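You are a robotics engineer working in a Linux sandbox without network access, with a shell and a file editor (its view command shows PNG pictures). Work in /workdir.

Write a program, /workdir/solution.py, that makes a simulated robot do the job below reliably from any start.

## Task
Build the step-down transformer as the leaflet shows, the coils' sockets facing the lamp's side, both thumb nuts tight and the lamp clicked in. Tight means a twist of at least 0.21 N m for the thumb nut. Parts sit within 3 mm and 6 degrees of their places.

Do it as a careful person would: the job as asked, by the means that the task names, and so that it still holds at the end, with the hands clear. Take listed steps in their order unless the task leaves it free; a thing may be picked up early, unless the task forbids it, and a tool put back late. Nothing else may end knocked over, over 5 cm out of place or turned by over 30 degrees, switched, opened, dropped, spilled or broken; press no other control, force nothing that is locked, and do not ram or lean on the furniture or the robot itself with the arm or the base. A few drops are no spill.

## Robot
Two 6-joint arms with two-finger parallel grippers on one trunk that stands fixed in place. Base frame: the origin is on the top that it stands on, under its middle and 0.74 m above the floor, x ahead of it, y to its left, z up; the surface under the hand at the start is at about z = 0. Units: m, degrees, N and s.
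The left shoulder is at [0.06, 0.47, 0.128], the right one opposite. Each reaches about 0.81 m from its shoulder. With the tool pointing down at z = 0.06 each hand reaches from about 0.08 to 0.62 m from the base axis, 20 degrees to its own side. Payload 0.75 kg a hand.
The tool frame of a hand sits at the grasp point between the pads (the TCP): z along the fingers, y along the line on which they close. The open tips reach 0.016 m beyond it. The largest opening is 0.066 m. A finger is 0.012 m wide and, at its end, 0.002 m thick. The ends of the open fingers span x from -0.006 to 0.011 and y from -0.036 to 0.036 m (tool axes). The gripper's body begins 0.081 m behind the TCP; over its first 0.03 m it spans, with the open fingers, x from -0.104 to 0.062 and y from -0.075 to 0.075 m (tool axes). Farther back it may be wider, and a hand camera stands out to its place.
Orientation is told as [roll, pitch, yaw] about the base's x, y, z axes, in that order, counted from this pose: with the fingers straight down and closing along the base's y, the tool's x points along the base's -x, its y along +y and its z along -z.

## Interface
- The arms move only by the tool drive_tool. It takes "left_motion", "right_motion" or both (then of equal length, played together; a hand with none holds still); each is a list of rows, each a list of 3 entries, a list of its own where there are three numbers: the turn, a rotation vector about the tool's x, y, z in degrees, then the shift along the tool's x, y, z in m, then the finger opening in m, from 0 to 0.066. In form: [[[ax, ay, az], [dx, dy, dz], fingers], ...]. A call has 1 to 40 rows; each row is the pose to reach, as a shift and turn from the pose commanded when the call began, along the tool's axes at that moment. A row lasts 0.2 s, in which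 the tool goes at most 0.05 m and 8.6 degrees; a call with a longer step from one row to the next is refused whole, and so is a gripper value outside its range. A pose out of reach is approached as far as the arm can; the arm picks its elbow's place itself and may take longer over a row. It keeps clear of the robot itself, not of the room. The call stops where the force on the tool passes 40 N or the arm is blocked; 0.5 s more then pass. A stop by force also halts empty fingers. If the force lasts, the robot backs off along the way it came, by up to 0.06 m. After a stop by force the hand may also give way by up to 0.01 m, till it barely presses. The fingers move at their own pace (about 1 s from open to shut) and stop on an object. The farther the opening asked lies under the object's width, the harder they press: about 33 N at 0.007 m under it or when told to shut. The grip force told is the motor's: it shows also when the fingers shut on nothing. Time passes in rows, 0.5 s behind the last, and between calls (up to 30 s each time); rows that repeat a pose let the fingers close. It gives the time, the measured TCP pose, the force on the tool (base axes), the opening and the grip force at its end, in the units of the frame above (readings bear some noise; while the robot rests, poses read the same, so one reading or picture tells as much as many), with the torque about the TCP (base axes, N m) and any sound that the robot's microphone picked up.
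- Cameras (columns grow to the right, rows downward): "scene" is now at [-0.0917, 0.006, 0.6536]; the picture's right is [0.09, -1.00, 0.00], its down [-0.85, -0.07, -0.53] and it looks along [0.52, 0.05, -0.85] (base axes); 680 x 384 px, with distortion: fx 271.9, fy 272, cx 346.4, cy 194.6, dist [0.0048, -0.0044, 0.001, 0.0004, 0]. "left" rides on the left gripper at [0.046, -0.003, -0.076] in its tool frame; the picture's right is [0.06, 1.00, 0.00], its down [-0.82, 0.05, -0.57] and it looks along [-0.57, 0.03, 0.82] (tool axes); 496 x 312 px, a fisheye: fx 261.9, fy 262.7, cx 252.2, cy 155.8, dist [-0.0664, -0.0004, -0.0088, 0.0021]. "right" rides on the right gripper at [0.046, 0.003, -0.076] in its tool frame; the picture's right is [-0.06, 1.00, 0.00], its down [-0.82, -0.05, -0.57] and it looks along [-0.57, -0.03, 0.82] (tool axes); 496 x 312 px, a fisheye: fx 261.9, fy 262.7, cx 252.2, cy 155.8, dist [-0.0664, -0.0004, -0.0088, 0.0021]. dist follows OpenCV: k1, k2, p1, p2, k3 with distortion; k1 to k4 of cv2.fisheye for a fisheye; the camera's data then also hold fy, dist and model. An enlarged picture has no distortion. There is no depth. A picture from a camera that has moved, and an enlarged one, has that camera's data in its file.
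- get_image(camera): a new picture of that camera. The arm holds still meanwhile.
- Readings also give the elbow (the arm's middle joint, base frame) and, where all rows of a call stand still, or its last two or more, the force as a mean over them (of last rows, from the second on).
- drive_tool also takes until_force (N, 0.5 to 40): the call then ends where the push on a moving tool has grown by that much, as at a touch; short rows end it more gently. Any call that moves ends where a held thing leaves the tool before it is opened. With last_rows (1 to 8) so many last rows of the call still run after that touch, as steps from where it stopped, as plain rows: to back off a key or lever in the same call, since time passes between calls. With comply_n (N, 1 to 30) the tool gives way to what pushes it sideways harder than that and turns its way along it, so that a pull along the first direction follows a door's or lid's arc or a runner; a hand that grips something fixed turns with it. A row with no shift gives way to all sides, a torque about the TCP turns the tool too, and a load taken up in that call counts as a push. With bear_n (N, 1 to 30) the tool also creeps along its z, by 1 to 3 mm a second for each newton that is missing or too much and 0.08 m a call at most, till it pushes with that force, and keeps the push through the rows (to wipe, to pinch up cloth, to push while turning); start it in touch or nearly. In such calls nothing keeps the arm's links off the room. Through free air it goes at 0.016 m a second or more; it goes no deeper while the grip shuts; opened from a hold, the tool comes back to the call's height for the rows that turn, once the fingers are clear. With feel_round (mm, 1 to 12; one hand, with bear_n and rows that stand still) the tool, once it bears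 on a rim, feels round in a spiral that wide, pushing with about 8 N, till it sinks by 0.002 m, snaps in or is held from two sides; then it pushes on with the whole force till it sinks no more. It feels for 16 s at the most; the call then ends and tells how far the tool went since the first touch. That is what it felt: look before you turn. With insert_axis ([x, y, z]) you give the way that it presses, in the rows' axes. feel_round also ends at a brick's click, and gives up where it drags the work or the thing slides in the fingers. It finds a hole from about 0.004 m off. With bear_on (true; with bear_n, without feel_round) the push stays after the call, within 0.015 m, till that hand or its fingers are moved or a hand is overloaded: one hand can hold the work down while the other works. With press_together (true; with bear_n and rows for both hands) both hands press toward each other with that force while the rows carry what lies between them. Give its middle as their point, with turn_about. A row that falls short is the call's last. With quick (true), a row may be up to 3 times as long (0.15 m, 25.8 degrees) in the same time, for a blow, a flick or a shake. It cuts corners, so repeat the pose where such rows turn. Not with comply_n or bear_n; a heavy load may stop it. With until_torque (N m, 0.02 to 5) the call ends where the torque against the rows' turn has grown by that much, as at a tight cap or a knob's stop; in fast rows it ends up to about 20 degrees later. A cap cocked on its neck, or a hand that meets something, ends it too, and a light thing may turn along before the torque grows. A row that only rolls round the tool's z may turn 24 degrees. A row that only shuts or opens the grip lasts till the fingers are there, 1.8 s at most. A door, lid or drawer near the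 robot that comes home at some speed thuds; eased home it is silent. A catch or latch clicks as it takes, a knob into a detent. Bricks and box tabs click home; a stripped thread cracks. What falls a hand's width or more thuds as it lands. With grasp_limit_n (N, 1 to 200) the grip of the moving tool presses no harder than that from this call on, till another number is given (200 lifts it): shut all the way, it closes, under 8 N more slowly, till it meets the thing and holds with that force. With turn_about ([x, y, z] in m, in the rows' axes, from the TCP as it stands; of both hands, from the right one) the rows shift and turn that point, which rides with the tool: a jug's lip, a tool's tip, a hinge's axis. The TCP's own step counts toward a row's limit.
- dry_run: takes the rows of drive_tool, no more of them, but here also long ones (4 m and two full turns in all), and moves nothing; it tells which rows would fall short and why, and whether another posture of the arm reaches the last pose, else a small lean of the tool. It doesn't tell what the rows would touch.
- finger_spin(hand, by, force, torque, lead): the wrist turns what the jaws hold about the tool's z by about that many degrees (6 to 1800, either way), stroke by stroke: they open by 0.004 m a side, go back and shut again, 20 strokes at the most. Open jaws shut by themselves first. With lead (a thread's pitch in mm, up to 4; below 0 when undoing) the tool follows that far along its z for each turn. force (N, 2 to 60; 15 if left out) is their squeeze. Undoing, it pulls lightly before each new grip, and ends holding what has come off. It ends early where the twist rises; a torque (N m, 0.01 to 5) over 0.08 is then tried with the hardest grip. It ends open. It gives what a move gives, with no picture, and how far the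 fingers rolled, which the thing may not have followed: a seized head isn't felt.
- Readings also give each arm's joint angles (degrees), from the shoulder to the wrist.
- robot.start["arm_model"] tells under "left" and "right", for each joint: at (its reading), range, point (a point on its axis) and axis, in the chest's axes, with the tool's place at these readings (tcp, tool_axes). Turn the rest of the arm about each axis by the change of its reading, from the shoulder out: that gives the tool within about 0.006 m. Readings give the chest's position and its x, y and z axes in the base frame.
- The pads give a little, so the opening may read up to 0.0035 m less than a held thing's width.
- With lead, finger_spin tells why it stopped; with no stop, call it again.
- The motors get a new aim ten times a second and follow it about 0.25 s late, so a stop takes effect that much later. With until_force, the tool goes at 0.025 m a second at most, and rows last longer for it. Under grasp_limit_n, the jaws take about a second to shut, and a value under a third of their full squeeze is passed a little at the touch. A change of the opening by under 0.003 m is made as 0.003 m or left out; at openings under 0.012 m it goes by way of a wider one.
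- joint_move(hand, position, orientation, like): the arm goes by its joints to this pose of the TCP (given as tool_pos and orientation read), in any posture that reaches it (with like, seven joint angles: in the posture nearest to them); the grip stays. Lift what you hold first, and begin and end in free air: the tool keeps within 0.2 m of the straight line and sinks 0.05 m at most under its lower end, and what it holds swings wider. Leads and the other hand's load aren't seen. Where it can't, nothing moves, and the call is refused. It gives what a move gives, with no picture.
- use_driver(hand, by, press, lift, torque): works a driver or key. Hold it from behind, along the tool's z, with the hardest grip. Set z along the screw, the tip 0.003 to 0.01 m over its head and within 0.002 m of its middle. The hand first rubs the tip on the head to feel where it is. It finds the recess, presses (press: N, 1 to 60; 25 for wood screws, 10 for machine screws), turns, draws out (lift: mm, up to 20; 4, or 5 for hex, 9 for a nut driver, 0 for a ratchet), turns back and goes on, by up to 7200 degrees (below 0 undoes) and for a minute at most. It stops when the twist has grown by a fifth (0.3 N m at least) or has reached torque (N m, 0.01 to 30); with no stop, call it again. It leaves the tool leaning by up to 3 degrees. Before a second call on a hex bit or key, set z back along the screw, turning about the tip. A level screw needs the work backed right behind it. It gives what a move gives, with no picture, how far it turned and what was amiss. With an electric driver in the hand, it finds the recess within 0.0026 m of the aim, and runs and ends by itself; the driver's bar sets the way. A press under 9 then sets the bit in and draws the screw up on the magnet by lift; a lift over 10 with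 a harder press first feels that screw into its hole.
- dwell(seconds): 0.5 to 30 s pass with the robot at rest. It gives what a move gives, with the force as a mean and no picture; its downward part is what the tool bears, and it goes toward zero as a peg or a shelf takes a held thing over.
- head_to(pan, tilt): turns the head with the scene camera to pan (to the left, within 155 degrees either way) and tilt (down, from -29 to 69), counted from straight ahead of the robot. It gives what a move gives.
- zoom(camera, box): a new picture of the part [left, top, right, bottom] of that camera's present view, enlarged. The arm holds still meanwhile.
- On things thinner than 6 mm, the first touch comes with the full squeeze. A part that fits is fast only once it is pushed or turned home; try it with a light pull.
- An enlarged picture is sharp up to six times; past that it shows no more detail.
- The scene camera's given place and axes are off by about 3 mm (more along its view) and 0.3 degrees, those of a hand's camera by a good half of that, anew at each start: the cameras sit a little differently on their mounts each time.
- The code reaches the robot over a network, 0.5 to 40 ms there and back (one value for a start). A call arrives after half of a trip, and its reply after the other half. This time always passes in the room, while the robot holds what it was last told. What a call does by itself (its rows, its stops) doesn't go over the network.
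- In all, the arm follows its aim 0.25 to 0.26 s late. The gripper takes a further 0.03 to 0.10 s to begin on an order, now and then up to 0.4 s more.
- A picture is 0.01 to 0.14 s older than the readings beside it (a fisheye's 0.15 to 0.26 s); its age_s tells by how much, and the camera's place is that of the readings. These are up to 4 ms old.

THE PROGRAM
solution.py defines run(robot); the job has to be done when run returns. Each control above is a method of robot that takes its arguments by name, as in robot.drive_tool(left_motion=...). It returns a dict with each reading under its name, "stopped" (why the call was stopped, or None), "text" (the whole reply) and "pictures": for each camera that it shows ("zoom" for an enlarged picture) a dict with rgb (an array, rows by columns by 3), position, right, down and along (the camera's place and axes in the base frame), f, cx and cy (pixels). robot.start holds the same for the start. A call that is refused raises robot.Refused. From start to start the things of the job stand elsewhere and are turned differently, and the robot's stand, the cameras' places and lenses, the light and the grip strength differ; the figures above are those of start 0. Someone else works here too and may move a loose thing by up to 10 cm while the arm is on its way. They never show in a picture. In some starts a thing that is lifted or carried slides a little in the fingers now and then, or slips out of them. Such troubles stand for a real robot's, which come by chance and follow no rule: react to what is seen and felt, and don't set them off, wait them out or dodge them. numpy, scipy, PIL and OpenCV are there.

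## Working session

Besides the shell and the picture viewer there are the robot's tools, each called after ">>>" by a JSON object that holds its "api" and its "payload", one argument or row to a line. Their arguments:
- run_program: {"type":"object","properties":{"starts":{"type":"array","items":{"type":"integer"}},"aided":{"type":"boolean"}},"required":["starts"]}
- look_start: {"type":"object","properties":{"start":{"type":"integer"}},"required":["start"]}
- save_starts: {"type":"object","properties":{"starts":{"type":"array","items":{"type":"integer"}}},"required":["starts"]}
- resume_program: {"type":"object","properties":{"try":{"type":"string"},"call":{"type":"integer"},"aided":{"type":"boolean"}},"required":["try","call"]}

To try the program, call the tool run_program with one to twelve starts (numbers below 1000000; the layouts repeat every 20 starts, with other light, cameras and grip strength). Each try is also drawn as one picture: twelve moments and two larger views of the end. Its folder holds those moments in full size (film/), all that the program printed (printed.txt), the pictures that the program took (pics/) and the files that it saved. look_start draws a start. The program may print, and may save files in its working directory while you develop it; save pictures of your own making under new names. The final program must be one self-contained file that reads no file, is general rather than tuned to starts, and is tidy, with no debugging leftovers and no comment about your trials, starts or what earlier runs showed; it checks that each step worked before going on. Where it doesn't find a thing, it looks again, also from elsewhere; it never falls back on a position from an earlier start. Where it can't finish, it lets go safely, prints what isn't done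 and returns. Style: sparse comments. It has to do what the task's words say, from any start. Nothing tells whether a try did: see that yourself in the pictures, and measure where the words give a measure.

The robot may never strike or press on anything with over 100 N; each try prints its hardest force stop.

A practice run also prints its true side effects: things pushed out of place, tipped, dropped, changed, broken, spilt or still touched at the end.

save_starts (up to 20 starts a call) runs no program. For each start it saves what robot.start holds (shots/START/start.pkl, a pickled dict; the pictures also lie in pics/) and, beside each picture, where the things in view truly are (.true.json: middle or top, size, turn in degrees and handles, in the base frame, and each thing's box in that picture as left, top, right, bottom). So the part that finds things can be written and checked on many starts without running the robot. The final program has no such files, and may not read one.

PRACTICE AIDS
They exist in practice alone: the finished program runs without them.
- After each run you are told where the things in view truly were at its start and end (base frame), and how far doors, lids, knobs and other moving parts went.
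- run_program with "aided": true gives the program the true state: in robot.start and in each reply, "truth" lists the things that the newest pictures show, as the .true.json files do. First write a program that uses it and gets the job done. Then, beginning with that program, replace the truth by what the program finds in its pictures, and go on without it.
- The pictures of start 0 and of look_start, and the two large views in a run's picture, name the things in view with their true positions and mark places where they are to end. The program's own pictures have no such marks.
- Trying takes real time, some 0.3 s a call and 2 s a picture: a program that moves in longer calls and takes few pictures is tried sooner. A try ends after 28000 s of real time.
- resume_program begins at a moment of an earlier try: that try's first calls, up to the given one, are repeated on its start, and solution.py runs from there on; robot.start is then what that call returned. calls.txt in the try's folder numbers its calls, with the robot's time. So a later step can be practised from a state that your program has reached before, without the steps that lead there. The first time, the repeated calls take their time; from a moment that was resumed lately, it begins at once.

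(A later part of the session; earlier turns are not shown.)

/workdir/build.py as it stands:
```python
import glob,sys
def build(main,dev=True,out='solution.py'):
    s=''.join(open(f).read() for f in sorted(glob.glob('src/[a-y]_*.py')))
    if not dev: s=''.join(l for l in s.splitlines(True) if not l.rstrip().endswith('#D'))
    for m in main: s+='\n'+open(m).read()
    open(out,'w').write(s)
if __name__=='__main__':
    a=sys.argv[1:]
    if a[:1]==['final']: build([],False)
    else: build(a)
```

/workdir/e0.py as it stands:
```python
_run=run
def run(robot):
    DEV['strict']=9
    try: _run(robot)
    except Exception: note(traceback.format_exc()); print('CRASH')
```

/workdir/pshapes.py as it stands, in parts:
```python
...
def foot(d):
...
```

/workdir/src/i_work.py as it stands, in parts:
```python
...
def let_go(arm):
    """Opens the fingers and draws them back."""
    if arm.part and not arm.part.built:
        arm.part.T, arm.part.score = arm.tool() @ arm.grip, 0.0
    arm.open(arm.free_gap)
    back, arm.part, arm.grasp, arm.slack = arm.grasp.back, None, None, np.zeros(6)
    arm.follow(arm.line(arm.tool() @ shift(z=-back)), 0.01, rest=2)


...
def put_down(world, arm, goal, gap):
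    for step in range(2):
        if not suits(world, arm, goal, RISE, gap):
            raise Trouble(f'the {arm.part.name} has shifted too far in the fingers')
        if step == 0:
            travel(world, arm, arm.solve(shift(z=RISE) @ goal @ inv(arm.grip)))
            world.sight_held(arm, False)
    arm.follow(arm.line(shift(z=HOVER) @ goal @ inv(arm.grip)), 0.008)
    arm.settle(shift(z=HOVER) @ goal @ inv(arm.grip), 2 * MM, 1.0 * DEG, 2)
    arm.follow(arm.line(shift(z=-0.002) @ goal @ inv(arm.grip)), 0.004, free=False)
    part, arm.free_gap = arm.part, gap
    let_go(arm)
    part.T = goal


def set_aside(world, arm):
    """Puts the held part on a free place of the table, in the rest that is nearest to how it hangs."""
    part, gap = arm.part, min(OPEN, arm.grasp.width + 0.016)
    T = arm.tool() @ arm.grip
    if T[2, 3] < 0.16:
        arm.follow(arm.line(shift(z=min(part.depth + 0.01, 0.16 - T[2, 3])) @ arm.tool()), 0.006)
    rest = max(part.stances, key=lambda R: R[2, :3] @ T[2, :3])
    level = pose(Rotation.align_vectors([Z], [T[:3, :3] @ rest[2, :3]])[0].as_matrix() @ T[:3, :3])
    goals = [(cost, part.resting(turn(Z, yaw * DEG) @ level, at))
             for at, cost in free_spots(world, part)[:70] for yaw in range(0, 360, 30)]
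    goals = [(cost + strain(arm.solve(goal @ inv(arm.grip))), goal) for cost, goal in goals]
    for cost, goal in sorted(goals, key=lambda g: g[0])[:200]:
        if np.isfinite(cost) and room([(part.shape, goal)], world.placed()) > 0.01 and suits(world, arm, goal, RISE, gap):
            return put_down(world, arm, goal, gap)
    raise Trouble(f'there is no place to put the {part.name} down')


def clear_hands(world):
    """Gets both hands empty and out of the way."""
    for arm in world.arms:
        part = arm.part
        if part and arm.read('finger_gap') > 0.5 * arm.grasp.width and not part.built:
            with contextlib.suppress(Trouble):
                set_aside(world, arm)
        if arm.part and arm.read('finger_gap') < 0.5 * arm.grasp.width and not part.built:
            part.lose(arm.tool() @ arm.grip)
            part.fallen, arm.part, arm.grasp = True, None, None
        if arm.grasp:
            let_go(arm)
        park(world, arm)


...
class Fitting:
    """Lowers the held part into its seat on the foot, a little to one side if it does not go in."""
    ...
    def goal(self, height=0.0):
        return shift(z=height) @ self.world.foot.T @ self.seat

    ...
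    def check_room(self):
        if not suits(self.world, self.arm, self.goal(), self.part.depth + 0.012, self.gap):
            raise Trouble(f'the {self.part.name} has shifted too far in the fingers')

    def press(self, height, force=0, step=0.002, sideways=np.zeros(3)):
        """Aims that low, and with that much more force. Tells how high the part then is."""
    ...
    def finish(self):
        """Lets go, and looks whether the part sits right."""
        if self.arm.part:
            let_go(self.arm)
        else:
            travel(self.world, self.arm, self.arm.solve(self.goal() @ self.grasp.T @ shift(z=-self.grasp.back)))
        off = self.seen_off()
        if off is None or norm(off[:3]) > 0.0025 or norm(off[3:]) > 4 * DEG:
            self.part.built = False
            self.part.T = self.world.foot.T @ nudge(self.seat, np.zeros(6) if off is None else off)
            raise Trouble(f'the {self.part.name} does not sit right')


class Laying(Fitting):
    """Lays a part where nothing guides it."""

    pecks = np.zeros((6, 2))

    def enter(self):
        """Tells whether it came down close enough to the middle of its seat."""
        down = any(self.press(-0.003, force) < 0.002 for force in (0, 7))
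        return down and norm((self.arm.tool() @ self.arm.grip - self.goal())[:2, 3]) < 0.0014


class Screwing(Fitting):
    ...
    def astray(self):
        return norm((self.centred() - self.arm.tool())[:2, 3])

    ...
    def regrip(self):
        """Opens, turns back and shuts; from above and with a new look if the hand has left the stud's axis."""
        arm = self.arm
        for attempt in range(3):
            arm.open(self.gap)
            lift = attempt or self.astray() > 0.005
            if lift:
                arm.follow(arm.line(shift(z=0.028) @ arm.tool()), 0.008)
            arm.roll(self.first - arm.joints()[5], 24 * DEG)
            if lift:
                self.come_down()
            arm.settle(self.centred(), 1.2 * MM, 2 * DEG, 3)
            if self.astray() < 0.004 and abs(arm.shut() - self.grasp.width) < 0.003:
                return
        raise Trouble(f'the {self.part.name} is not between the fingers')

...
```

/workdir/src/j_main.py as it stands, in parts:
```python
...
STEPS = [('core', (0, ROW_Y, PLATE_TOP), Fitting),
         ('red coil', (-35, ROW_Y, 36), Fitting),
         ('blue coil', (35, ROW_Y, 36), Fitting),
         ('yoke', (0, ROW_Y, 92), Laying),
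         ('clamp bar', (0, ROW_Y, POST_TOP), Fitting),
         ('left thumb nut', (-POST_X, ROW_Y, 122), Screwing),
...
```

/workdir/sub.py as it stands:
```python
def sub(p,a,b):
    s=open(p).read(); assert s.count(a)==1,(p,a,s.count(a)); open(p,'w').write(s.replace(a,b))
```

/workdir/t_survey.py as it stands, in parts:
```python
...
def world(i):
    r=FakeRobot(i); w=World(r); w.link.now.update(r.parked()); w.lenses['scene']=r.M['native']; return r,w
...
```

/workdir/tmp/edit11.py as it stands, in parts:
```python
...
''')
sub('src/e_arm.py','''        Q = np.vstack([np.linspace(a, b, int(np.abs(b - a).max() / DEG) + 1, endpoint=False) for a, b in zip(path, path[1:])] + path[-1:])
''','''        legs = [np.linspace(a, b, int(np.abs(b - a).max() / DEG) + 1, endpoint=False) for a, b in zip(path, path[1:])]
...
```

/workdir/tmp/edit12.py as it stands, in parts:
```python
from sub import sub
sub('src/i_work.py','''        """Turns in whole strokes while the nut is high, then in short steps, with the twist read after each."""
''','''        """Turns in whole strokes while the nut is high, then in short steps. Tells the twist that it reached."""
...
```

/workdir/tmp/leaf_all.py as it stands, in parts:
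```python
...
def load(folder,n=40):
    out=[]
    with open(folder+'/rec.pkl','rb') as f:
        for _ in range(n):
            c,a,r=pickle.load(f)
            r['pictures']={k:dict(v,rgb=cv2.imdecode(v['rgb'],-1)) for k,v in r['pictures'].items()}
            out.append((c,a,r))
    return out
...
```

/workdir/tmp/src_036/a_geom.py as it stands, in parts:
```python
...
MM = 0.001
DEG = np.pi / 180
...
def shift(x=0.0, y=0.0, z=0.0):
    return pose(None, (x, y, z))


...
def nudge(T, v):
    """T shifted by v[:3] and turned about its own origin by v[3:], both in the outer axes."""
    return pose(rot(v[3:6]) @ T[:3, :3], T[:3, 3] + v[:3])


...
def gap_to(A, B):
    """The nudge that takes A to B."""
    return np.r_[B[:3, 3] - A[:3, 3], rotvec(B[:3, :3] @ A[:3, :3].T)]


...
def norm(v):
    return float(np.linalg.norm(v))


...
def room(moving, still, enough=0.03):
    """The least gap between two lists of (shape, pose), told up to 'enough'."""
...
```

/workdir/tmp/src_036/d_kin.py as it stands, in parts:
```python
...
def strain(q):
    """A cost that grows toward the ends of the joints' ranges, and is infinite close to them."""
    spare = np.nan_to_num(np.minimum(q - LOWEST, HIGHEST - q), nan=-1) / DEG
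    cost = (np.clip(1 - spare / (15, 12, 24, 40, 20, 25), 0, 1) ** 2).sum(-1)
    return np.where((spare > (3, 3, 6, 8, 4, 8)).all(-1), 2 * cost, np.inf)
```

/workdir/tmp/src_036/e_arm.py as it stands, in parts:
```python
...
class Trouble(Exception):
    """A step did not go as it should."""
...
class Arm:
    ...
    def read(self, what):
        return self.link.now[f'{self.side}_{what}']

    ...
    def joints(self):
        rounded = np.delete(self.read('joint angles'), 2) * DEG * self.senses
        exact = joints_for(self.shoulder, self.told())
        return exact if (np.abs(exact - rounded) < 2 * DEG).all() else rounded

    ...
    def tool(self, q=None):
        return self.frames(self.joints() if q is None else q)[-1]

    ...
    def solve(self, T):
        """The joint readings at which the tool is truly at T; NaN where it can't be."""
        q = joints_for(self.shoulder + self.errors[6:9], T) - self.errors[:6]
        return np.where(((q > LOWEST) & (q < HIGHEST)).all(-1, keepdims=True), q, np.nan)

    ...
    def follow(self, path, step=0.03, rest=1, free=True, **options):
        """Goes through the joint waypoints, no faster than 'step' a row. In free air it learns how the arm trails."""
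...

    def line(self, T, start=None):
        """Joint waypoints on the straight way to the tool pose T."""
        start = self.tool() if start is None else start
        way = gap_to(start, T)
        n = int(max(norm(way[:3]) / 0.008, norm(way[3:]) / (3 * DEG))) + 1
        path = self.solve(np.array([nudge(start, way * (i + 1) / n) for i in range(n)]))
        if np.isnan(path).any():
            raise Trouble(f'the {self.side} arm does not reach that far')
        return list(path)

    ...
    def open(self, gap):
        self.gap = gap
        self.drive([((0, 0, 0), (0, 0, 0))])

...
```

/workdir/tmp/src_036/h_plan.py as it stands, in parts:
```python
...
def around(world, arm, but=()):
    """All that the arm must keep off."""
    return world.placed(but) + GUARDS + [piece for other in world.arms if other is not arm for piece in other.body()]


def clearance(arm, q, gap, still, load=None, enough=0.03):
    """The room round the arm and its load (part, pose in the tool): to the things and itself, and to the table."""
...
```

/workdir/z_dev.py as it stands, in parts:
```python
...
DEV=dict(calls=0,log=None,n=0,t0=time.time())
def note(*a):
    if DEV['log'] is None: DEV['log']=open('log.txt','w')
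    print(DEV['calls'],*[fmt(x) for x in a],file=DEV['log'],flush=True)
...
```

```bash
cd /workdir && cat t_plan.py; for r in runs/029* runs/034* runs/035* runs/037*; do awk -v r=${r:5} '/CHECKPOINT picked yoke/{p=1; n=0} p&&/ press /{n++; s=$0; sub(/.*\] \[/,"[",s); sub(/\(.*/,"",s)} /RESULT yoke/{t=$0; sub(/.*RESULT yoke/,"",t); print r, "landings",n, s, "| seen", t; p=0}' $r/log.txt; done | cut -c1-190
```

```text
from t_survey import *
src=open('z_dev.py').read(); exec(src[src.index('def describe'):src.index('def record')],dev.__dict__)
HOME={'core':shift(0,.015,.016),'red coil':shift(-.035,.015,.036),'blue coil':shift(.035,.015,.036),'yoke':shift(0,.015,.092),'clamp bar':shift(0,.015,.112),'left thumb nut':shift(-.082,.015,.122),'right thumb nut':shift(.082,.015,.122),'lamp':shift(.06,-.037,.0164)}
def setup(i):
    r,w=world(i); tr=r.truth; nuts=sorted([t for t in tr if t['name']=='thumb nut'],key=lambda t:-t['centre'][1])
    for t in tr:
        n=NAMES.get(t['name'],t['name']); T=true_T(t)
        if n=='thumb nut': n=('left' if t is nuts[0] else 'right')+' thumb nut'
        if n=='lamp': T=T@w.things[n].rests[0][0]
        if n=='leaflet': T=T@shift(y=-0.095)
        w.things[n].T=T
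    if w.foot.T is None: w.foot.T=flat(.295,.05,-np.pi/2); w.things['leaflet'].T=flat(.48,0.02,-np.pi/2)
    return r,w
def chain_of(w,p,H,allowed):
    line=''; got=[]; old=dev.note
    def spy(*a):
        if a[0]=='PLAN': got.append(a[3])
        old(*a)
    dev.note=spy
    for k in range(7):
        try: m=plan(w,p,w.foot.T@H,allowed)
        except Trouble as e: line+=' FAIL'; break
        tl=[np.degrees(np.arccos(np.clip(-(T@m.grasp.T)[2,2],-1,1))) for T in(m.start,m.end)]
        line+=f' {m.arm.side[0].upper()}{got[-1]:.1f}'+('/%.0f'%max(tl) if max(tl)>1 else ''); p.T=m.end
        if m.last: break
    else: line+=' LOOP'
    dev.note=old
    return line
if __name__=='__main__':
  v='-v' in sys.argv
  if not v: dev.note=lambda *a:None
  for i in [int(a) for a in sys.argv[1:] if a!='-v']:
    r,w=setup(i); line=f'{i:2d}'; t0=time.time()
    for n,H in HOME.items():
        p=w.things[n]; allowed=[g.T[2,2]<-0.999 for g in p.grasps] if 'nut' in n else True; line+=f' | {n[:3]}'
        line+=chain_of(w,p,H,allowed)
        p.T=w.foot.T@H
    print(line,'%.0fs'%(time.time()-t0),flush=True)
029_start32 landings 1 [0.3 -0.5 0.4 0.1 -0.1 -0.1]  | seen  0.83 [-0.2 0.6 0.1 1.2 -0.1 -0.1] (([361 -50 102] 90.00 0)) (([345 -50 66] -90.00 0))
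029_start33 landings 1 [0.2 1.3 2 0.4 -0.4 0.2]  | seen  0.81 [-0.3 0.3 0.4 1.5 0 0.4] (([310 51 102] 91.00 0)) (([295 50 66] -90.00 0))
029_start34 landings 1 [0.5 0.2 -0.4 0.3 -0.2 0.1]  | seen  0.83 [0.1 0.7 -0.8 0.9 0 0] (([360 -51 102] -90.00 0)) (([345 -50 66] -90.00 0))
029_start35 landings 1 [0.7 0.6 -0.3 0.1 -0.1 0]  | seen  0.83 [-0.4 0.9 -0.2 1.5 0 -0.1] (([311 0 102] -90.00 0)) (([295 0 66] -90.00 0))
029_start36 landings 1 [0.6 -1.9 0.1 -0.3 0 -0.1]  | seen  0.81 [1.9 0.4 0.1 1 -0.2 0.1] (([310 98 102] 90.00 0)) (([295 100 66] -90.00 0))
029_start37 landings 1 [-0.4 0.5 0.7 0.2 0 0.1]  | seen  0.81 [0 -0.1 0.2 1.1 -0.2 0.4] (([360 -50 102] 90.00 0)) (([345 -50 66] -90.00 0))
029_start38 landings 1 [1.3 0.4 0.1 0.3 -0.5 0.2]  | seen  0.84 [-0.4 0.6 0.2 1 0.2 0.2] (([361 50 102] 90.00 0)) (([345 50 66] -90.00 0))
029_start39 landings 1 [0.3 0.8 0.3 0.5 -0.3 -0.1]  | seen  0.85 [-0.8 0.4 -0.7 1.1 -0.1 -0.1] (([360 51 102] 90.00 0)) (([345 50 66] -90.00 0))
029_start42 landings 1 [0.4 0.9 -0.2 0.2 -0.2 -0.1]  | seen  0.83 [-0.8 0.2 -0.6 1.4 -0.1 -0.3] (([360 -49 102] -90.00 0)) (([345 -50 66] -90.00 0))
029_start43 landings 1 [1 -0.7 0.9 -0.5 -0.2 0]  | seen  0.83 [-0.1 1.7 0.2 1 -0.2 0.3] (([362 50 102] -90.00 0)) (([345 50 66] -90.00 0))
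029_start44 landings 1 [0.5 2 0.4 0.6 -0.2 0]  | seen  0.90 [-1.4 0.4 -0.3 0.9 0 -0.1] (([360 -49 102] -90.00 0)) (([345 -50 66] -90.00 0))
029_start45 landings 1 [0.4 0.6 0 0 -0.1 0]  | seen  0.73 [0.7 -0.4 1.3 -0.8 -0.4 -0.3] (([310 0 102] -90.00 0)) (([295 0 66] -90.00 0))
034_start60 landings 1 [0.7 0.9 0.2 0.5 -0.2 0]  | seen  0.78 [0 0.6 0.3 2 -0.4 -0.1] (([311 50 102] -90.00 0)) (([295 50 66] -90.00 0))
034_start61 landings 4 [1.2 -0.7 0 -0.3 -0.2 0.1]  | seen  0.90 [1.1 0.5 0.2 1.1 0.1 0.6] (([311 98 102] -90.00 0)) (([295 100 66] -90.00 0))
034_start62 landings 1 [1 -0.7 0.2 0.1 -0.2 -0.3]  | seen  0.81 [1.1 0.7 0.3 0.3 -0.9 -0.6] (([361 -51 102] 89.00 0)) (([345 -50 66] -90.00 0))
034_start63 landings 1 [0 1.3 0.2 0 -0.1 0]  | seen  0.78 [-1.3 -0.1 0 0.6 -0.4 0.1] (([360 51 102] -90.00 0)) (([345 50 66] -90.00 0))
034_start64 landings 1 [1 0.5 0.1 0.2 -0.4 0]  | seen  0.84 [-0.5 0.5 0.2 0.8 -0.4 -0.4] (([361 -50 102] -90.00 0)) (([345 -50 66] -90.00 0))
034_start65 landings 1 [0.6 -0.4 -0.5 0.1 -0.3 0.1]  | seen  0.86 [0.8 0.8 -1 1.4 -0.2 -0.2] (([310 -1 102] -90.00 0)) (([295 0 66] -90.00 0))
034_start66 landings 3 [1 -0.1 -0.9 0.2 -0.2 -0.1]  | seen  0.89 [0 -0.3 1.7 0.9 -0.1 -0.2] (([161 0 102] -90.00 0)) (([145 0 66] -90.00 0))
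034_start67 landings 2 [0.1 -0.8 -0.1 -0.4 -0.2 0.2]  | seen  0.83 [-0.1 -0.4 -0.5 0.9 0.1 0.4] (([310 50 102] -90.00 0)) (([295 50 66] -90.00 0))
034_start68 landings 1 [-0.3 -0.2 0.9 -0.2 0 0]  | seen  0.86 [0.1 0 0.4 1.6 -0.4 -0.1] (([360 50 102] 90.00 0)) (([345 50 66] -90.00 0))
034_start69 landings 1 [-0.6 1 -0.6 0.4 -0.1 0.3]  | seen  0.84 [-0.4 -0.5 -0.2 -0.1 -0.5 0.3] (([309 50 102] -90.00 0)) (([295 50 66] -90.00 0))
034_start70 landings 1 [0.5 -0.5 -0.6 -0.4 -0.3 0.1]  | seen  0.87 [-0.2 -0.1 -0.2 1.1 -0.3 0.4] (([260 50 102] -90.00 0)) (([245 50 66] -90.00 0))
034_start71 landings 1 [0.8 -0.2 0.1 0.2 -0.2 -0.1]  | seen  0.81 [0.7 0.6 0.1 0.9 -0.1 0] (([360 49 102] 90.00 0)) (([345 50 66] -90.00 0))
035_start72 landings 1 [0.5 0.3 -0.2 0 -0.1 0.2]  | seen  0.83 [0.3 0.3 -0.7 1 0.1 0.1] (([360 -50 102] -90.00 180)) (([345 -50 66] -90.00 0))
035_start73 landings 1 [0.1 0.7 1.2 0.2 -0.2 0]  | seen  0.84 [0 0.2 0.6 1.5 0 0.3] (([310 51 102] 91.00 0)) (([295 50 66] -90.00 0))
035_start74 landings 1 [0.7 0.6 -0.6 0.5 -0.2 -0.4]  | seen  0.83 [-0.5 0.6 -0.4 1.7 0.1 -0.5] (([361 -50 102] 89.00 0)) (([345 -50 66] -90.00 0))
035_start75 landings 1 [0.4 0 -0.2 0.4 -0.2 -0.1]  | seen  0.93 [0.1 0.1 0.6 1 -0.5 -0.3] (([310 0 102] -90.00 180)) (([295 0 66] -90.00 0))
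035_start76 landings 1 [-0.4 -0.9 0 -0.5 -0.1 0]  | seen  0.84 [1.1 -1 0.1 0.9 -0.2 0.1] (([310 99 102] 90.00 0)) (([295 100 66] -90.00 0))
035_start77 landings 2 [1.3 -0.3 0.6 -0.3 -0.2 0.3]  | seen  0.92 [-0.3 0.6 0.3 1.2 0.4 0.3] (([361 -50 102] 90.00 180)) (([345 -50 66] -90.00 0))
035_start78 landings 2 [0.5 0.1 -0.8 0.3 0 -0.2]  | seen  0.84 [-0.1 0.3 -0.5 0.7 0.3 0.1] (([360 50 102] 90.00 0)) (([345 50 66] -90.00 0))
035_start79 landings 4 [0.5 -1.2 0.1 -0.6 -0.6 -0.1]  | seen  0.81 [0.3 -0.7 1.1 0.4 0.6 0.2] (([360 49 102] -90.00 180)) (([345 50 66] -90.00 0))
037_start116 landings 1 [1 -0.4 0.5 -0.2 -0.3 0]  | seen  0.85 [0.2 0.7 0.3 1.2 0.1 0.1] (([311 100 102] 90.00 0)) (([295 100 66] -90.00 0))
```

```bash
cd /workdir && python3 build.py z_dev.py e0.py && md5sum solution.py && timeout 550 ./py t_plan.py 0 1 2 3 4 5 6 7 8 9 10 11 12 13 14 15 16 17 18 19 > tmp/plan_before.txt; cat tmp/plan_before.txt
```

```text
19b60424444cd0b2c9c05f87193bc693  solution.py
 0 | cor L1.4/15 | red L0.0 | blu R0.2 | yok R0.5/15 | cla L0.0 | lef L0.0 | rig R0.0 | lam L3.0/52 2s
 1 | cor L1.4/15 | red L0.0 | blu R0.4/15 | yok L0.5/15 | cla L0.0 | lef L0.1 | rig R1.2 | lam R2.7/45 3s
 2 | cor R1.4/15 | red L0.6/15 | blu R0.0 | yok R0.5 | cla L1.1/30 | lef R2.7 L0.0 | rig R0.0 | lam R3.1/60 3s
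 3 | cor L1.4/15 | red L3.5 L0.0 | blu R0.3/15 | yok L0.6/15 | cla L0.0 | lef R2.6 L0.0 | rig R0.0 | lam R2.7/45 3s
 4 | cor L1.7/15 | red R3.2/15 R0.2 | blu R0.0 | yok R0.1 | cla L1.1/30 | lef R2.7 L0.0 | rig R0.0 | lam R2.7/45 3s
 5 | cor L1.4/15 | red R0.3/15 | blu R0.0 | yok R0.1 | cla L0.0 | lef R2.6 L0.0 | rig R0.0 | lam R2.7/45 2s
 6 | cor L1.4/15 | red L0.0 | blu R0.0 | yok R0.1 | cla L0.4/15 | lef R3.6/15 L0.0 | rig R0.0 | lam R6.6/15 R2.9/45 7s
 7 | cor L1.4/15 | red L0.0 | blu R0.2 | yok L0.1 | cla L0.0 | lef R2.6 L0.0 | rig R0.0 | lam R5.4 L2.7/45 6s
 8 | cor L1.4/15 | red L0.0 | blu R0.8/15 | yok L0.1 | cla L0.0 | lef R2.8 L0.0 | rig R0.0 | lam L6.5/15 L2.7/45 6s
 9 | cor L1.4/15 | red L0.0 | blu R0.2 | yok R0.5/15 | cla L0.1 | lef R2.6 L0.0 | rig R0.0 | lam R2.7/45 3s
10 | cor L1.4/15 | red L0.1 | blu L0.2 | yok L0.1 | cla L0.0 | lef R2.6 L0.0 | rig R0.0 | lam R5.6 R2.9/45 8s
11 | cor L1.4/15 | red L0.0 | blu L0.2 | yok R0.5/15 | cla L0.0 | lef R2.6 L0.0 | rig R0.0 | lam R2.9/53 2s
12 | cor L1.5/15 | red L0.3/15 | blu R0.0 | yok R0.1 | cla R0.3/15 | lef R2.7 L0.0 | rig R0.0 | lam R2.8/45 3s
13 | cor L1.4/15 | red R1.2/15 | blu R0.2 | yok R0.5/15 | cla L0.0 | lef L0.0 | rig R0.0 | lam R2.9/53 3s
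14 | cor R1.4/15 | red L0.8/15 | blu R0.0 | yok R0.1 | cla L1.1/30 | lef R2.7 L0.0 | rig R0.0 | lam R2.7/45 4s
15 | cor L1.4/15 | red L0.0 | blu R0.0 | yok R0.1 | cla L0.0 | lef R2.7 L0.0 | rig R0.0 | lam L4.2/53 3s
16 | cor L1.4/15 | red L0.0 | blu R0.4/15 | yok L0.1 | cla L0.3/15 | lef R2.7 L0.0 | rig R1.2 | lam L5.4 L2.7/45 6s
17 | cor R1.4/15 | red L0.6/15 | blu R0.0 | yok R0.3 | cla L1.1/30 | lef R2.7 L0.0 | rig R0.0 | lam R2.8/45 3s
18 | cor L1.4/15 | red L0.0 | blu R0.3/15 | yok R0.5/15 | cla L0.0 | lef R2.7 L0.0 | rig R0.0 | lam L2.9/53 2s
19 | cor L1.4/15 | red L0.0 | blu R0.3/15 | yok R0.5/15 | cla L0.0 | lef R2.6 L0.0 | rig R0.0 | lam R4.4/60 2s
```

>>> {"api": "run_program", "payload": {
  "starts": [114,118],
  "aided": true
}}

```text
start 114: the program ran to its end; ended at 672 s after 425 calls; force stops 0; side effects: none; picture: runs/038_start114/film.png
truly, at the start (base frame, m): horseshoe core middle [0.22, -0.01, 0.038], turned -52.0 degrees; red coil middle [0.355, 0.13, 0.025], turned 24.0 degrees; blue coil middle [0.473, -0.158, 0.025], turned 96.0 degrees; core yoke middle [0.412, -0.326, 0.01], turned 138.0 degrees; clamp bar middle [0.233, 0.259, 0.005], turned 114.0 degrees; thumb nut middle [0.263, -0.241, 0.009], turned -175.0 degrees; thumb nut middle [0.494, -0.374, 0.009], turned -66.0 degrees; plug-in lamp middle [0.209, -0.132, 0.014], turned 139.0 degrees; transformer foot middle [0.345, -0.05, 0.066], turned -90.0 degrees; green coil middle [0.42, 0.25, 0.025], turned -82.0 degrees; leaflet middle [0.616, -0.013, 0.133], turned -90.0 degrees
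truly, at the end (base frame, m): horseshoe core middle [0.36, -0.05, 0.054], turned 90.0 degrees; red coil middle [0.361, -0.015, 0.061], turned -90.0 degrees; blue coil middle [0.361, -0.085, 0.061], turned -90.0 degrees; core yoke middle [0.36, -0.05, 0.102], turned -90.0 degrees; clamp bar middle [0.361, -0.05, 0.117], turned -90.0 degrees; thumb nut middle [0.36, 0.032, 0.131], turned 120.0 degrees; thumb nut middle [0.36, -0.132, 0.131], turned 50.0 degrees; plug-in lamp middle [0.308, -0.11, 0.038], turned 179.0 degrees; green coil middle [0.42, 0.25, 0.025], turned -82.0 degrees
Trying the clamp bar again: the clamp bar is not where it was.
The left thumb nut is tight at 0.34 N m.
The right thumb nut is tight at 0.41 N m.
The lamp clicked in.
The transformer is built.

start 118: the program ran to its end; ended at 655 s after 433 calls; force stops 0; side effects: none; picture: runs/038_start118/film.png
truly, at the start (base frame, m): horseshoe core middle [0.105, 0.062, 0.038], turned -83.0 degrees; red coil middle [0.449, 0.202, 0.025], turned -94.0 degrees; blue coil middle [0.185, -0.1, 0.025], turned 71.0 degrees; core yoke middle [0.387, -0.132, 0.01], turned 114.0 degrees; clamp bar middle [0.224, 0.282, 0.005], turned -38.0 degrees; thumb nut middle [0.283, -0.362, 0.009], turned -165.0 degrees; thumb nut middle [0.487, -0.235, 0.009], turned 115.0 degrees; plug-in lamp middle [0.18, 0.092, 0.014], turned -145.0 degrees; green coil middle [0.42, 0.35, 0.025], turned -82.0 degrees; transformer foot middle [0.345, 0.05, 0.066], turned -90.0 degrees; leaflet middle [0.614, 0.063, 0.133], turned -91.0 degrees
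truly, at the end (base frame, m): horseshoe core middle [0.36, 0.05, 0.054], turned -90.0 degrees; red coil middle [0.36, 0.085, 0.061], turned -90.0 degrees; blue coil middle [0.361, 0.015, 0.061], turned -90.0 degrees; core yoke middle [0.359, 0.051, 0.102], turned 90.0 degrees; clamp bar middle [0.359, 0.051, 0.117], turned -90.0 degrees; thumb nut middle [0.36, -0.032, 0.131], turned -32.0 degrees; thumb nut middle [0.36, 0.132, 0.131], turned -129.0 degrees; plug-in lamp middle [0.308, -0.01, 0.038], turned 178.0 degrees; green coil middle [0.42, 0.35, 0.025], turned -82.0 degrees
The left thumb nut is tight at 0.38 N m.
Trying the right thumb nut again: something is in the way of the right hand.
The right thumb nut is tight at 0.42 N m.
The lamp clicked in.
The transformer is built.
```

```bash
cd /workdir && for s in 114 118; do sed -n '/CHECKPOINT picked yoke/,/RESULT yoke/p' runs/038_start$s/log.txt | grep -E "press|RESULT|settle" | cut -c1-170; done; sed -n '/CHECKPOINT picked right thumb nut/,/CHECKPOINT lamp/p' runs/038_start118/log.txt | grep -v "held\|route" | cut -c1-190 | head -70
```

```text
168 settle [-1 1.3 -1.3 0.2 0 0.2]
169 settle [-0.5 0.9 2 0.2 -0.1 0.2]
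170 settle [-0.3 -0.5 -3.4 0 0.1 -0.1]
171 settle [-0.6 -0.6 -0.7 -0.1 0.2 0]
172 press -3.00 0 [0 0 0] [0.5 0.2 -0.9 0.1 -0.2 0] (3.20 4.10 9.80)
176 RESULT yoke 0.83 [-0.1 0.3 -1.2 0.9 0.1 -0.2] (([360 -50 102] -90.00 0)) (([345 -50 66] -90.00 0))
163 settle [0.1 0 -0.2 0.1 0 0]
164 press -3.00 0 [0 0 0] [-0.2 0.8 -0.2 0.4 -0.2 0.2] (10.30 16.50 1.10)
168 RESULT yoke 0.82 [-1 0.1 -0.9 0.9 0.1 0.2] (([359 51 102] 90.00 0)) (([345 50 66] -90.00 0))
313 CHECKPOINT picked right thumb nut t=450 real=417
313 rolls -132.00 132.00
313 suits [4.7 126.7 5 137.7 5 148.7 5 156.7]
317 suits [3.9 125.9 5 137 5 148 5 155.9]
320 suits [3.7 125.7 5 136.8 5 147.8 5 155.6]
321 settle [0.1 -0.6 1 0 -0.1 0.1]
322 settle [-0.2 0.7 0.9 0.4 -0.1 0.2]
323 settle [0.6 -0.5 0.1 -0.1 -0.4 -0.1]
324 settle [-0.9 -0.3 -0.8 -0.3 0.3 -0.1]
325 press 3.00 0 [0 0 0] [0.9 0 7.3 0.5 -0.3 0] (8.80 12.80 4.90)
327 pulled -0.00 7.08 (-3.40 -5.00 -5.50)
329 turn 120.76 6.58 0.13 0.01 2.11 (([360 -32 138] 74.00 0) ([360 132 131] -129.00 0))
331 settle [-1.6 0.9 -1.9 -0.4 -0.8 1.8]
332 settle [-1.4 0.8 0.1 -0.1 0.1 0.3]
333 settle [0 -0.2 0.1 0 -0.1 0.1]
335 turn 263.95 5.66 0.16 0.03 1.31 (([360 -32 137] 170.00 0) ([360 132 131] -129.00 0))
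337 settle [-0.2 -1.3 -1.6 0.1 0.1 1.1]
338 settle [0.3 -1.1 -0.4 0.1 0 -0.1]
340 turn 263.98 4.75 0.12 -0.01 0.66 (([360 -32 136] -92.00 0) ([360 132 131] -129.00 0))
342 settle [0.1 0.1 -3.2 -0.3 0 0.8]
343 settle [0.1 0.6 -0.1 -0.1 0 0.2]
345 turn 263.83 3.83 0.08 -0.04 1.45 (([360 -32 135] 5.00 0) ([360 132 131] -129.00 0))
347 settle [-0.2 0.8 3.3 0.4 -0.1 1.2]
348 settle [0.3 0.5 -1.4 0.3 -0.2 -0.1]
350 turn 264.31 2.91 0.12 0.00 0.79 (([360 -32 134] 101.00 0) ([360 132 131] -129.00 0))
352 settle [0.4 0.1 -6.8 -0.3 0 1.1]
353 settle [-0.7 -0.7 -0.1 -0.4 0.2 -0.2]
355 turn 264.32 2.00 0.10 -0.02 0.86 (([360 -32 133] -162.00 0) ([360 132 131] -129.00 0))
357 settle [1.1 0.9 4 0.5 -0.2 0.9]
358 settle [1 0.8 1.9 0.5 -0.2 -0.1]
359 settle [-0.6 -0.5 -0.7 -0.1 0.1 -0.1]
361 turn 264.01 1.08 0.10 -0.02 1.40 (([360 -32 132] -65.00 0) ([360 132 131] -129.00 0))
363 settle [-1.7 -0.7 -5 -0.6 0.5 1]
364 settle [-1 -0.3 -2.5 -0.3 0.3 0.3]
365 settle [0.2 0.7 1.8 0.1 -0.1 -0.2]
367 turn 250.84 0.21 0.12 0.00 1.86 (([360 -32 131] 45.00 0) ([360 132 131] -129.00 0))
369 settle [-17.3 12.1 5.2 0.7 0.8 3.6]
369 raise something is in the way of the right hand
369 TROUBLE something is in the way of the right hand
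369 CHECKPOINT trouble t=565 real=559
374 check foot (0.88 677.47) [0 0.3 0] ()
384 settle [-0.9 -0.9 -2.3 0 -0.1 0]
385 settle [-1 -0.9 -0.8 0 -0.1 0]
386 settle [0 -0.1 0 0.1 -0.2 0]
388 turn 24.00 0.13 0.11 -0.01 0.21 (([360 -32 131] 22.00 0) ([360 132 131] -129.00 0))
389 turn 24.00 0.04 0.09 -0.03 0.30 (([360 -32 131] -2.00 0) ([360 132 131] -129.00 0))
390 turn 24.00 -0.04 0.34 0.22 0.34 (([360 -32 131] -26.00 0) ([360 132 131] -129.00 0))
391 turn 6.00 -0.06 0.54 0.42 0.34 (([360 -32 131] -32.00 0) ([360 132 131] -129.00 0))
395 RESULT right thumb nut 0.65 [0.2 -0.2 -0.1 -0.1 -0.6 0] (([360 -32 131] -32.00 0) ([360 132 131] -129.00 0)) (([345 50 66] -90.00 0))
395 CHECKPOINT lamp t=598 real=592
```

```bash
cd /workdir && cat > tmp/sr.py <<'E'
import sys,pickle,numpy as np
np.set_printoptions(precision=1,suppress=True,linewidth=220)
f=open(sys.argv[1]+'/rec.pkl','rb'); a,b,side=int(sys.argv[2]),int(sys.argv[3]),sys.argv[4]
for i in range(b+1):
    c,args,r=pickle.load(f)
    if i>=a and c!='zoom':
        m=args.get(side+'_motion')
        print(i,c,'t',r['t'],m and (len(m),np.array(m[-1][0]),np.array(m[-1][1])*1e3,m[-1][2]),{k:v for k,v in args.items() if 'motion' not in k})
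        print('    pos',np.array(r[side+'_tool_pos'])*1e3,'ori',r[side+'_orientation'],'q',r[side+'_joint angles'],'F',r[side+'_wrist_force'],'gap',r[side+'_finger_gap'],r['stopped'],[l for l in r['text'].split('\n') if l and not l.startswith(('t:','left','right','chest','head'))])
E
./py tmp/sr.py runs/038_start118 360 372 right | cut -c1-330; grep -c . /dev/null; grep -h "settle" runs/029*/log.txt runs/03[4-8]*/log.txt | tr -d '[]' | awk '{d=sqrt($3*$3+$4*$4); if(d>7) print}' | head -20
```

```text
360 drive_tool t 541.3 (1, array([0., 0., 0.]), array([0., 0., 0.]), 0.0) {}
    pos [362.4 -31.5 146.4] ori [0.2, 1.0, -172.3] q [55.7, 37.9, 0.0, 48.7, -0.9, 92.8, -132.1] F [-1.3, -2.9, -1.3] gap 0.0281 None []
361 drive_tool t 549.2 (23, array([  0.,   0., 264.]), array([0., 0., 0.]), 0.0) {'until_torque': 0.15}
    pos [360.6 -30.1 145.3] ori [1.0, -0.3, -75.6] q [56.0, 37.9, 0.0, 48.9, -0.9, 92.6, 131.5] F [4.2, 6.2, -0.1] gap 0.0281 None []
362 drive_tool t 550.3 (1, array([0., 0., 0.]), array([0., 0., 0.]), 0.05) {}
    pos [361.1 -30.2 146.8] ori [1.1, -0.2, -76.0] q [55.9, 37.8, 0.0, 48.9, -0.9, 92.6, 131.9] F [4.5, 6.2, -1.1] gap 0.0502 None []
363 drive_tool t 553.0 (11, array([  -0. ,   -0. , -263.9]), array([0., 0., 0.]), 0.05) {}
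    pos [362.1 -30.8 148.2] ori [0.1, 1.4, -173.1] q [55.9, 37.7, 0.0, 48.7, -1.1, 92.7, -131.1] F [1.5, 3.4, -2.1] gap 0.0502 None []
364 drive_tool t 553.7 (1, array([-1.9, -1.7, -0.9]), array([-6. ,  0.1, 19. ]), 0.05) {}
    pos [361.4 -31.2 145.7] ori [0.4, 1.1, -172.4] q [55.9, 37.9, 0.0, 48.8, -1.2, 92.8, -131.8] F [1.5, 1.5, 2.5] gap 0.0502 None []
365 drive_tool t 554.4 (1, array([-0.2, -0.2, -0.2]), array([-0.6,  0.2,  1.7]), 0.05) {}
    pos [360.2 -32.2 141.4] ori [0.7, 0.7, -171.9] q [56.0, 37.9, 0.0, 49.6, -1.1, 92.5, -132.2] F [1.7, 3.5, 2.5] gap 0.0502 None []
366 drive_tool t 555.5 (1, array([0., 0., 0.]), array([0., 0., 0.]), 0.0) {}
    pos [359.5 -31.8 141.2] ori [0.9, 0.7, -171.8] q [56.1, 37.9, 0.0, 49.6, -1.2, 92.6, -132.2] F [-5.1, -8.7, -0.5] gap 0.0281 None []
367 drive_tool t 561.0 (21, array([  0. ,   0. , 250.8]), array([0., 0., 0.]), 0.0) {'until_torque': 0.15}
    pos [361.7 -32.8 140.1] ori [0.5, -1.3, -61.8] q [55.9, 38.1, 0.0, 49.5, -1.3, 92.5, 117.5] F [2.2, 1.5, 3.4] gap 0.0281 None []
368 drive_tool t 562.1 (1, array([0., 0., 0.]), array([0., 0., 0.]), 0.05) {}
    pos [359.8 -32.7 138.9] ori [0.0, -1.0, -62.3] q [55.9, 38.1, 0.0, 49.8, -0.8, 92.6, 118.1] F [3.3, 4.4, 3.5] gap 0.0502 None []
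369 drive_tool t 564.8 (11, array([  -0. ,   -0. , -250.2]), array([0., 0., 0.]), 0.05) {}
    pos [377.6 -43.8 137.2] ori [1.4, 1.5, -175.6] q [54.1, 38.1, 0.0, 50.0, -2.1, 91.9, -130.4] F [3.2, -6.3, -5.2] gap 0.0504 None []
370 drive_tool t 565.5 (1, array([0., 0., 0.]), array([0., 0., 0.]), 0.05) {}
    pos [377.7 -43.7 137.2] ori [1.4, 1.5, -175.0] q [54.1, 38.1, 0.0, 50.0, -2.1, 91.9, -131.0] F [6.6, -1.3, 1.0] gap 0.0499 None []
371 drive_tool t 567.2 (6, array([-0.2,  1.2,  3. ]), array([ 19.5,  13.7, -28.8]), 0.05) {}
    pos [377.6 -43.7 166.2] ori [1.3, 1.5, -175.2] q [54.1, 38.8, 0.0, 43.2, -2.1, 97.9, -131.1] F [-7.9, -11.4, -4.3] gap 0.0502 None []
372 drive_tool t 571.9 (20, array([ -1.3,  -0.8, 119.8]), array([ -36.2,  323.9, -120.7]), 0.05) {}
    pos [ 367.6 -364.5  290.4] ori [-0.2, 0.6, 65.9] q [19.3, -5.2, 0.0, 84.1, -0.6, 101.5, -46.8] F [7.2, 2.7, 4.3] gap 0.0502 None []
0
369 settle -17.3 12.1 5.2 0.7 0.8 3.6
```

```bash
cd /workdir && grep -n "\.line(.*start" src/*.py; cat > tmp/edit13.py <<'E'
from sub import sub
sub('src/e_arm.py','''    def line(self, T, start=None):
        """Joint waypoints on the straight way to the tool pose T."""
        start = self.tool() if start is None else start
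        way = gap_to(start, T)
        n = int(max(norm(way[:3]) / 0.008, norm(way[3:]) / (3 * DEG))) + 1
        path = self.solve(np.array([nudge(start, way * (i + 1) / n) for i in range(n)]))
        if np.isnan(path).any():
''','''    def line(self, T, partly=False):
        """Joint waypoints on the straight way to the tool pose T, or on that part of it which is in reach."""
        start = self.tool()
        way = gap_to(start, T)
        n = int(max(norm(way[:3]) / 0.008, norm(way[3:]) / (3 * DEG))) + 1
        path = self.solve(np.array([nudge(start, way * (i + 1) / n) for i in range(n)]))
        if partly:
            return list(itertools.takewhile(lambda q: np.isfinite(q).all(), path)) or [self.joints()]
        if np.isnan(path).any():
''')
sub('src/d_kin.py','''    """A cost that grows toward the ends of the joints' ranges, and is infinite close to them."""
''','''    """A cost that grows toward the ends of the joints' ranges, steeply toward a stretched elbow, and is infinite close to them."""
'''.replace("A cost that grows toward the ends of the joints' ranges, steeply toward a stretched elbow, and is infinite close to them.","A cost that grows toward the ends of the joints' ranges and a stretched elbow, and is infinite close to them."))
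sub('src/d_kin.py','''(15, 12, 24, 40, 20, 25), 0, 1) ** 2).sum(-1)
''','''(15, 12, 24, 40, 20, 25), 0, 1) ** 2).sum(-1)
    cost = cost + 3 * np.clip((15 - spare[..., 2]) / 4, 0, 1) ** 2
''')
sub('src/i_work.py','''    arm.follow(arm.line(arm.tool() @ shift(z=-back)), 0.01, rest=2)
''','''    arm.follow(arm.line(arm.tool() @ shift(z=-back), partly=True), 0.01, rest=2)
''')
sub('src/i_work.py','''            raise Trouble(f'the {arm.part.name} has shifted too far in the fingers')
''','''            raise Trouble(f'there is no reach or room for the {arm.part.name} as it sits in the fingers')
''')
sub('src/i_work.py','''            raise Trouble(f'the {self.part.name} has shifted too far in the fingers')
''','''            raise Trouble(f'there is no reach or room for the {self.part.name} as it sits in the fingers')
''')
sub('src/i_work.py','''        arm.follow(arm.line(shift(z=min(part.depth + 0.01, 0.16 - T[2, 3])) @ arm.tool()), 0.006)
''','''        with contextlib.suppress(Trouble):
            arm.follow(arm.line(shift(z=min(part.depth + 0.01, 0.16 - T[2, 3])) @ arm.tool(), partly=True), 0.006)
''')
sub('src/i_work.py','''def clear_hands(world):
    """Gets both hands empty and out of the way."""
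    for arm in world.arms:
        part = arm.part
        if part and arm.read('finger_gap') > 0.5 * arm.grasp.width and not part.built:
            with contextlib.suppress(Trouble):
                set_aside(world, arm)
        if arm.part and arm.read('finger_gap') < 0.5 * arm.grasp.width and not part.built:
''','''def lower(world, arm):
    """Brings the held part straight down as far as there is room."""
    still, load = around(world, arm), (arm.part, arm.grip)
    path = arm.line(shift(z=-arm.tool()[2, 3]) @ arm.tool(), partly=True)
    path = itertools.takewhile(lambda q: min(clearance(arm, q, arm.grasp.width, still, load, 0.01)) > -0.002, path)
    arm.follow([arm.joints(), *path], 0.006, free=False)


def clear_hands(world):
    """Gets both hands empty and out of the way."""
    for arm in world.arms:
        part = arm.part
        for unload in (set_aside, set_aside, set_aside, lower):
            if arm.part and arm.read('finger_gap') > 0.5 * arm.grasp.width and not part.built:
                with contextlib.suppress(Trouble):
                    unload(world, arm)
        if arm.part and arm.read('finger_gap') < 0.5 * arm.grasp.width and not part.built:
''')
sub('src/i_work.py','''            lift = attempt or self.astray() > 0.005
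            if lift:
                arm.follow(arm.line(shift(z=0.028) @ arm.tool()), 0.008)
''','''            lift, sunk = attempt or self.astray() > 0.005, (self.goal(self.grasp.T[2, 3]) - arm.tool())[2, 3]
            if lift or sunk > 0:
                arm.follow(arm.line(shift(z=0.028 if lift else sunk + 0.001) @ arm.tool()), 0.008)
''')
sub('src/i_work.py','''        """Opens, turns back and shuts; from above and with a new look if the hand has left the stud's axis."""
''','''        """Opens, turns back clear of the bar and shuts; from above and with a new look if the hand has strayed."""
''')
sub('src/i_work.py','''    pecks = np.zeros((6, 2))

    def enter(self):
        """Tells whether it came down close enough to the middle of its seat."""
        down = any(self.press(-0.003, force) < 0.002 for force in (0, 7))
        return down and norm((self.arm.tool() @ self.arm.grip - self.goal())[:2, 3]) < 0.0014
''','''    pecks, within = np.zeros((7, 2)), 0.9 * MM

    def enter(self):
        """Tells whether it came down close enough to the middle of its seat, asking a little less each time."""
        down = any(self.press(-0.003, force) < 0.002 for force in (0, 7))
        self.within += 0.1 * MM
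        return down and norm((self.arm.tool() @ self.arm.grip - self.goal())[:2, 3]) < self.within
''')
sub('src/i_work.py','''        if off is None or norm(off[:3]) > 0.0025 or norm(off[3:]) > 4 * DEG:
''','''        if off is None or norm(off[:2]) > 0.0022 or abs(off[2]) > 0.0025 or norm(off[3:]) > 4 * DEG:
''')
E
./py tmp/edit13.py && python3 build.py z_dev.py e0.py && cat dev.py | head -20 && timeout 550 ./py t_plan.py 0 1 2 3 4 5 6 7 8 9 10 11 12 13 14 15 16 17 18 19 > tmp/plan_after.txt; diff <(sed 's/ [0-9]*s$//' tmp/plan_before.txt) <(sed 's/ [0-9]*s$//' tmp/plan_after.txt); grep -h "RESULT" runs/029*/log.txt runs/03[4-8]*/log.txt | grep -v "nut\|lamp" | awk '{i=index($0,"["); j=index($0,"]"); split(substr($0,i+1,j-i-1),a," "); d=sqrt(a[1]^2+a[2]^2); if(d>1.5||a[3]>1.5||a[3]<-1.5) print $3,d,a[3]; n++} END{print n}'
```

```text
import glob, pickle, time, sys
for f in sorted(glob.glob('src/[a-y]_*.py')): exec(compile(open(f).read(),f,'exec'))
from mont import mont
np.set_printoptions(precision=2,suppress=True,linewidth=170)
U=np.array([MM]*3+[DEG]*3)
def overlay(view,eye,things,hiders=(),scale=1,gamma=0.7):
    im=(255*(view.rgb[:,:,::-1]/255.)**gamma).astype('u1'); im=cv2.resize(im,None,fx=scale,fy=scale,interpolation=cv2.INTER_CUBIC)
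    for s,T in things:
        P,uv,n,w=seen_edges(view,eye,s,T,list(things)+list(hiders))
        if not len(P): continue
        off,st=view.edges_across(uv,n,2.5); hit=(st*(abs(off)<1.2)).max(1)
        for p,h in zip(uv,hit):
            q=((p+0.5)*scale-0.5)*8
            cv2.circle(im,(int(q[0]),int(q[1])),7,(0,255,0) if h>0.4 else (255,0,255),-1,cv2.LINE_AA,3)
    return im
def tool_of(st,h): return pose(Rotation.from_euler('xyz',st[h+'_orientation'],degrees=True).as_matrix()@DOWN,st[h+'_tool_pos'])
def q_of(st,h):
    q=np.delete(st[h+'_joint angles'],2)*DEG
    return q*[-1,1,1,-1,1,-1] if h=='left' else q
U12=np.r_[U,U]
2c2
<  1 | cor L1.4/15 | red L0.0 | blu R0.4/15 | yok L0.5/15 | cla L0.0 | lef L0.1 | rig R1.2 | lam R2.7/45
---
>  1 | cor L1.4/15 | red L0.0 | blu R0.4/15 | yok L0.5/15 | cla L0.0 | lef L0.1 | rig R2.7 L0.0 | lam R2.7/45
14c14
< 13 | cor L1.4/15 | red R1.2/15 | blu R0.2 | yok R0.5/15 | cla L0.0 | lef L0.0 | rig R0.0 | lam R2.9/53
---
> 13 | cor L1.4/15 | red R3.0 L0.0 | blu R0.2 | yok R0.5/15 | cla L0.0 | lef L0.0 | rig R0.0 | lam R2.9/53
17c17
< 16 | cor L1.4/15 | red L0.0 | blu R0.4/15 | yok L0.1 | cla L0.3/15 | lef R2.7 L0.0 | rig R1.2 | lam L5.4 L2.7/45
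---
> 16 | cor L1.4/15 | red L0.0 | blu R0.4/15 | yok L0.1 | cla L0.3/15 | lef R2.7 L0.0 | rig R2.7 L0.0 | lam L5.4 L2.7/45
yoke 1.94165 0.1
yoke 1.70294 0.2
yoke 0.3 1.7
blue 1.56205 -0.4
140
```

```bash
cd /workdir && cat > e15.py <<'E'
_run=run; _enter={c:c.enter for c in (Fitting,Laying,Screwing,Plugging)}; _seen=Fitting.seen_off; _pick=pick; _aside=set_aside
def _mk(f):
    def enter(self):
        if self.part.name in DEV['back']:
            DEV['back'].remove(self.part.name); raise Trouble('test back out')
        return f(self)
    return enter
for _c,_f in _enter.items(): _c.enter=_mk(_f)
def seen_off(self):
    off=_seen(self)
    if self.part.name in DEV['redo'] and off is not None:
        DEV['redo'].remove(self.part.name); self.part.built=False; self.part.T=self.world.foot.T@nudge(self.seat,off); raise Trouble('test redo')
    return off
Fitting.seen_off=seen_off
def pick(world,move):
    _pick(world,move)
    if move.part.name in DEV['low']:
        DEV['low'].remove(move.part.name); DEV['no']=3
        move.arm.follow(move.arm.line(shift(z=0.04)@move.arm.tool(),partly=True),0.008); raise Trouble('test lower')
def set_aside(world,arm):
    if DEV['no']: DEV['no']-=1; raise Trouble('test no aside')
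    return _aside(world,arm)
def run(robot):
    k=int(np.asarray(robot.start['pictures']['scene']['rgb']).sum())%2; names=[n for n,_,_ in STEPS]
    DEV.update(strict=9,no=0,back=names if k else [],redo=[] if k else names[:5],low=[] if k else ['core','clamp bar','left thumb nut'])
    try: _run(robot)
    except Exception: note(traceback.format_exc()); print('CRASH')
E
python3 build.py z_dev.py e15.py
```

```text
(no output)
```

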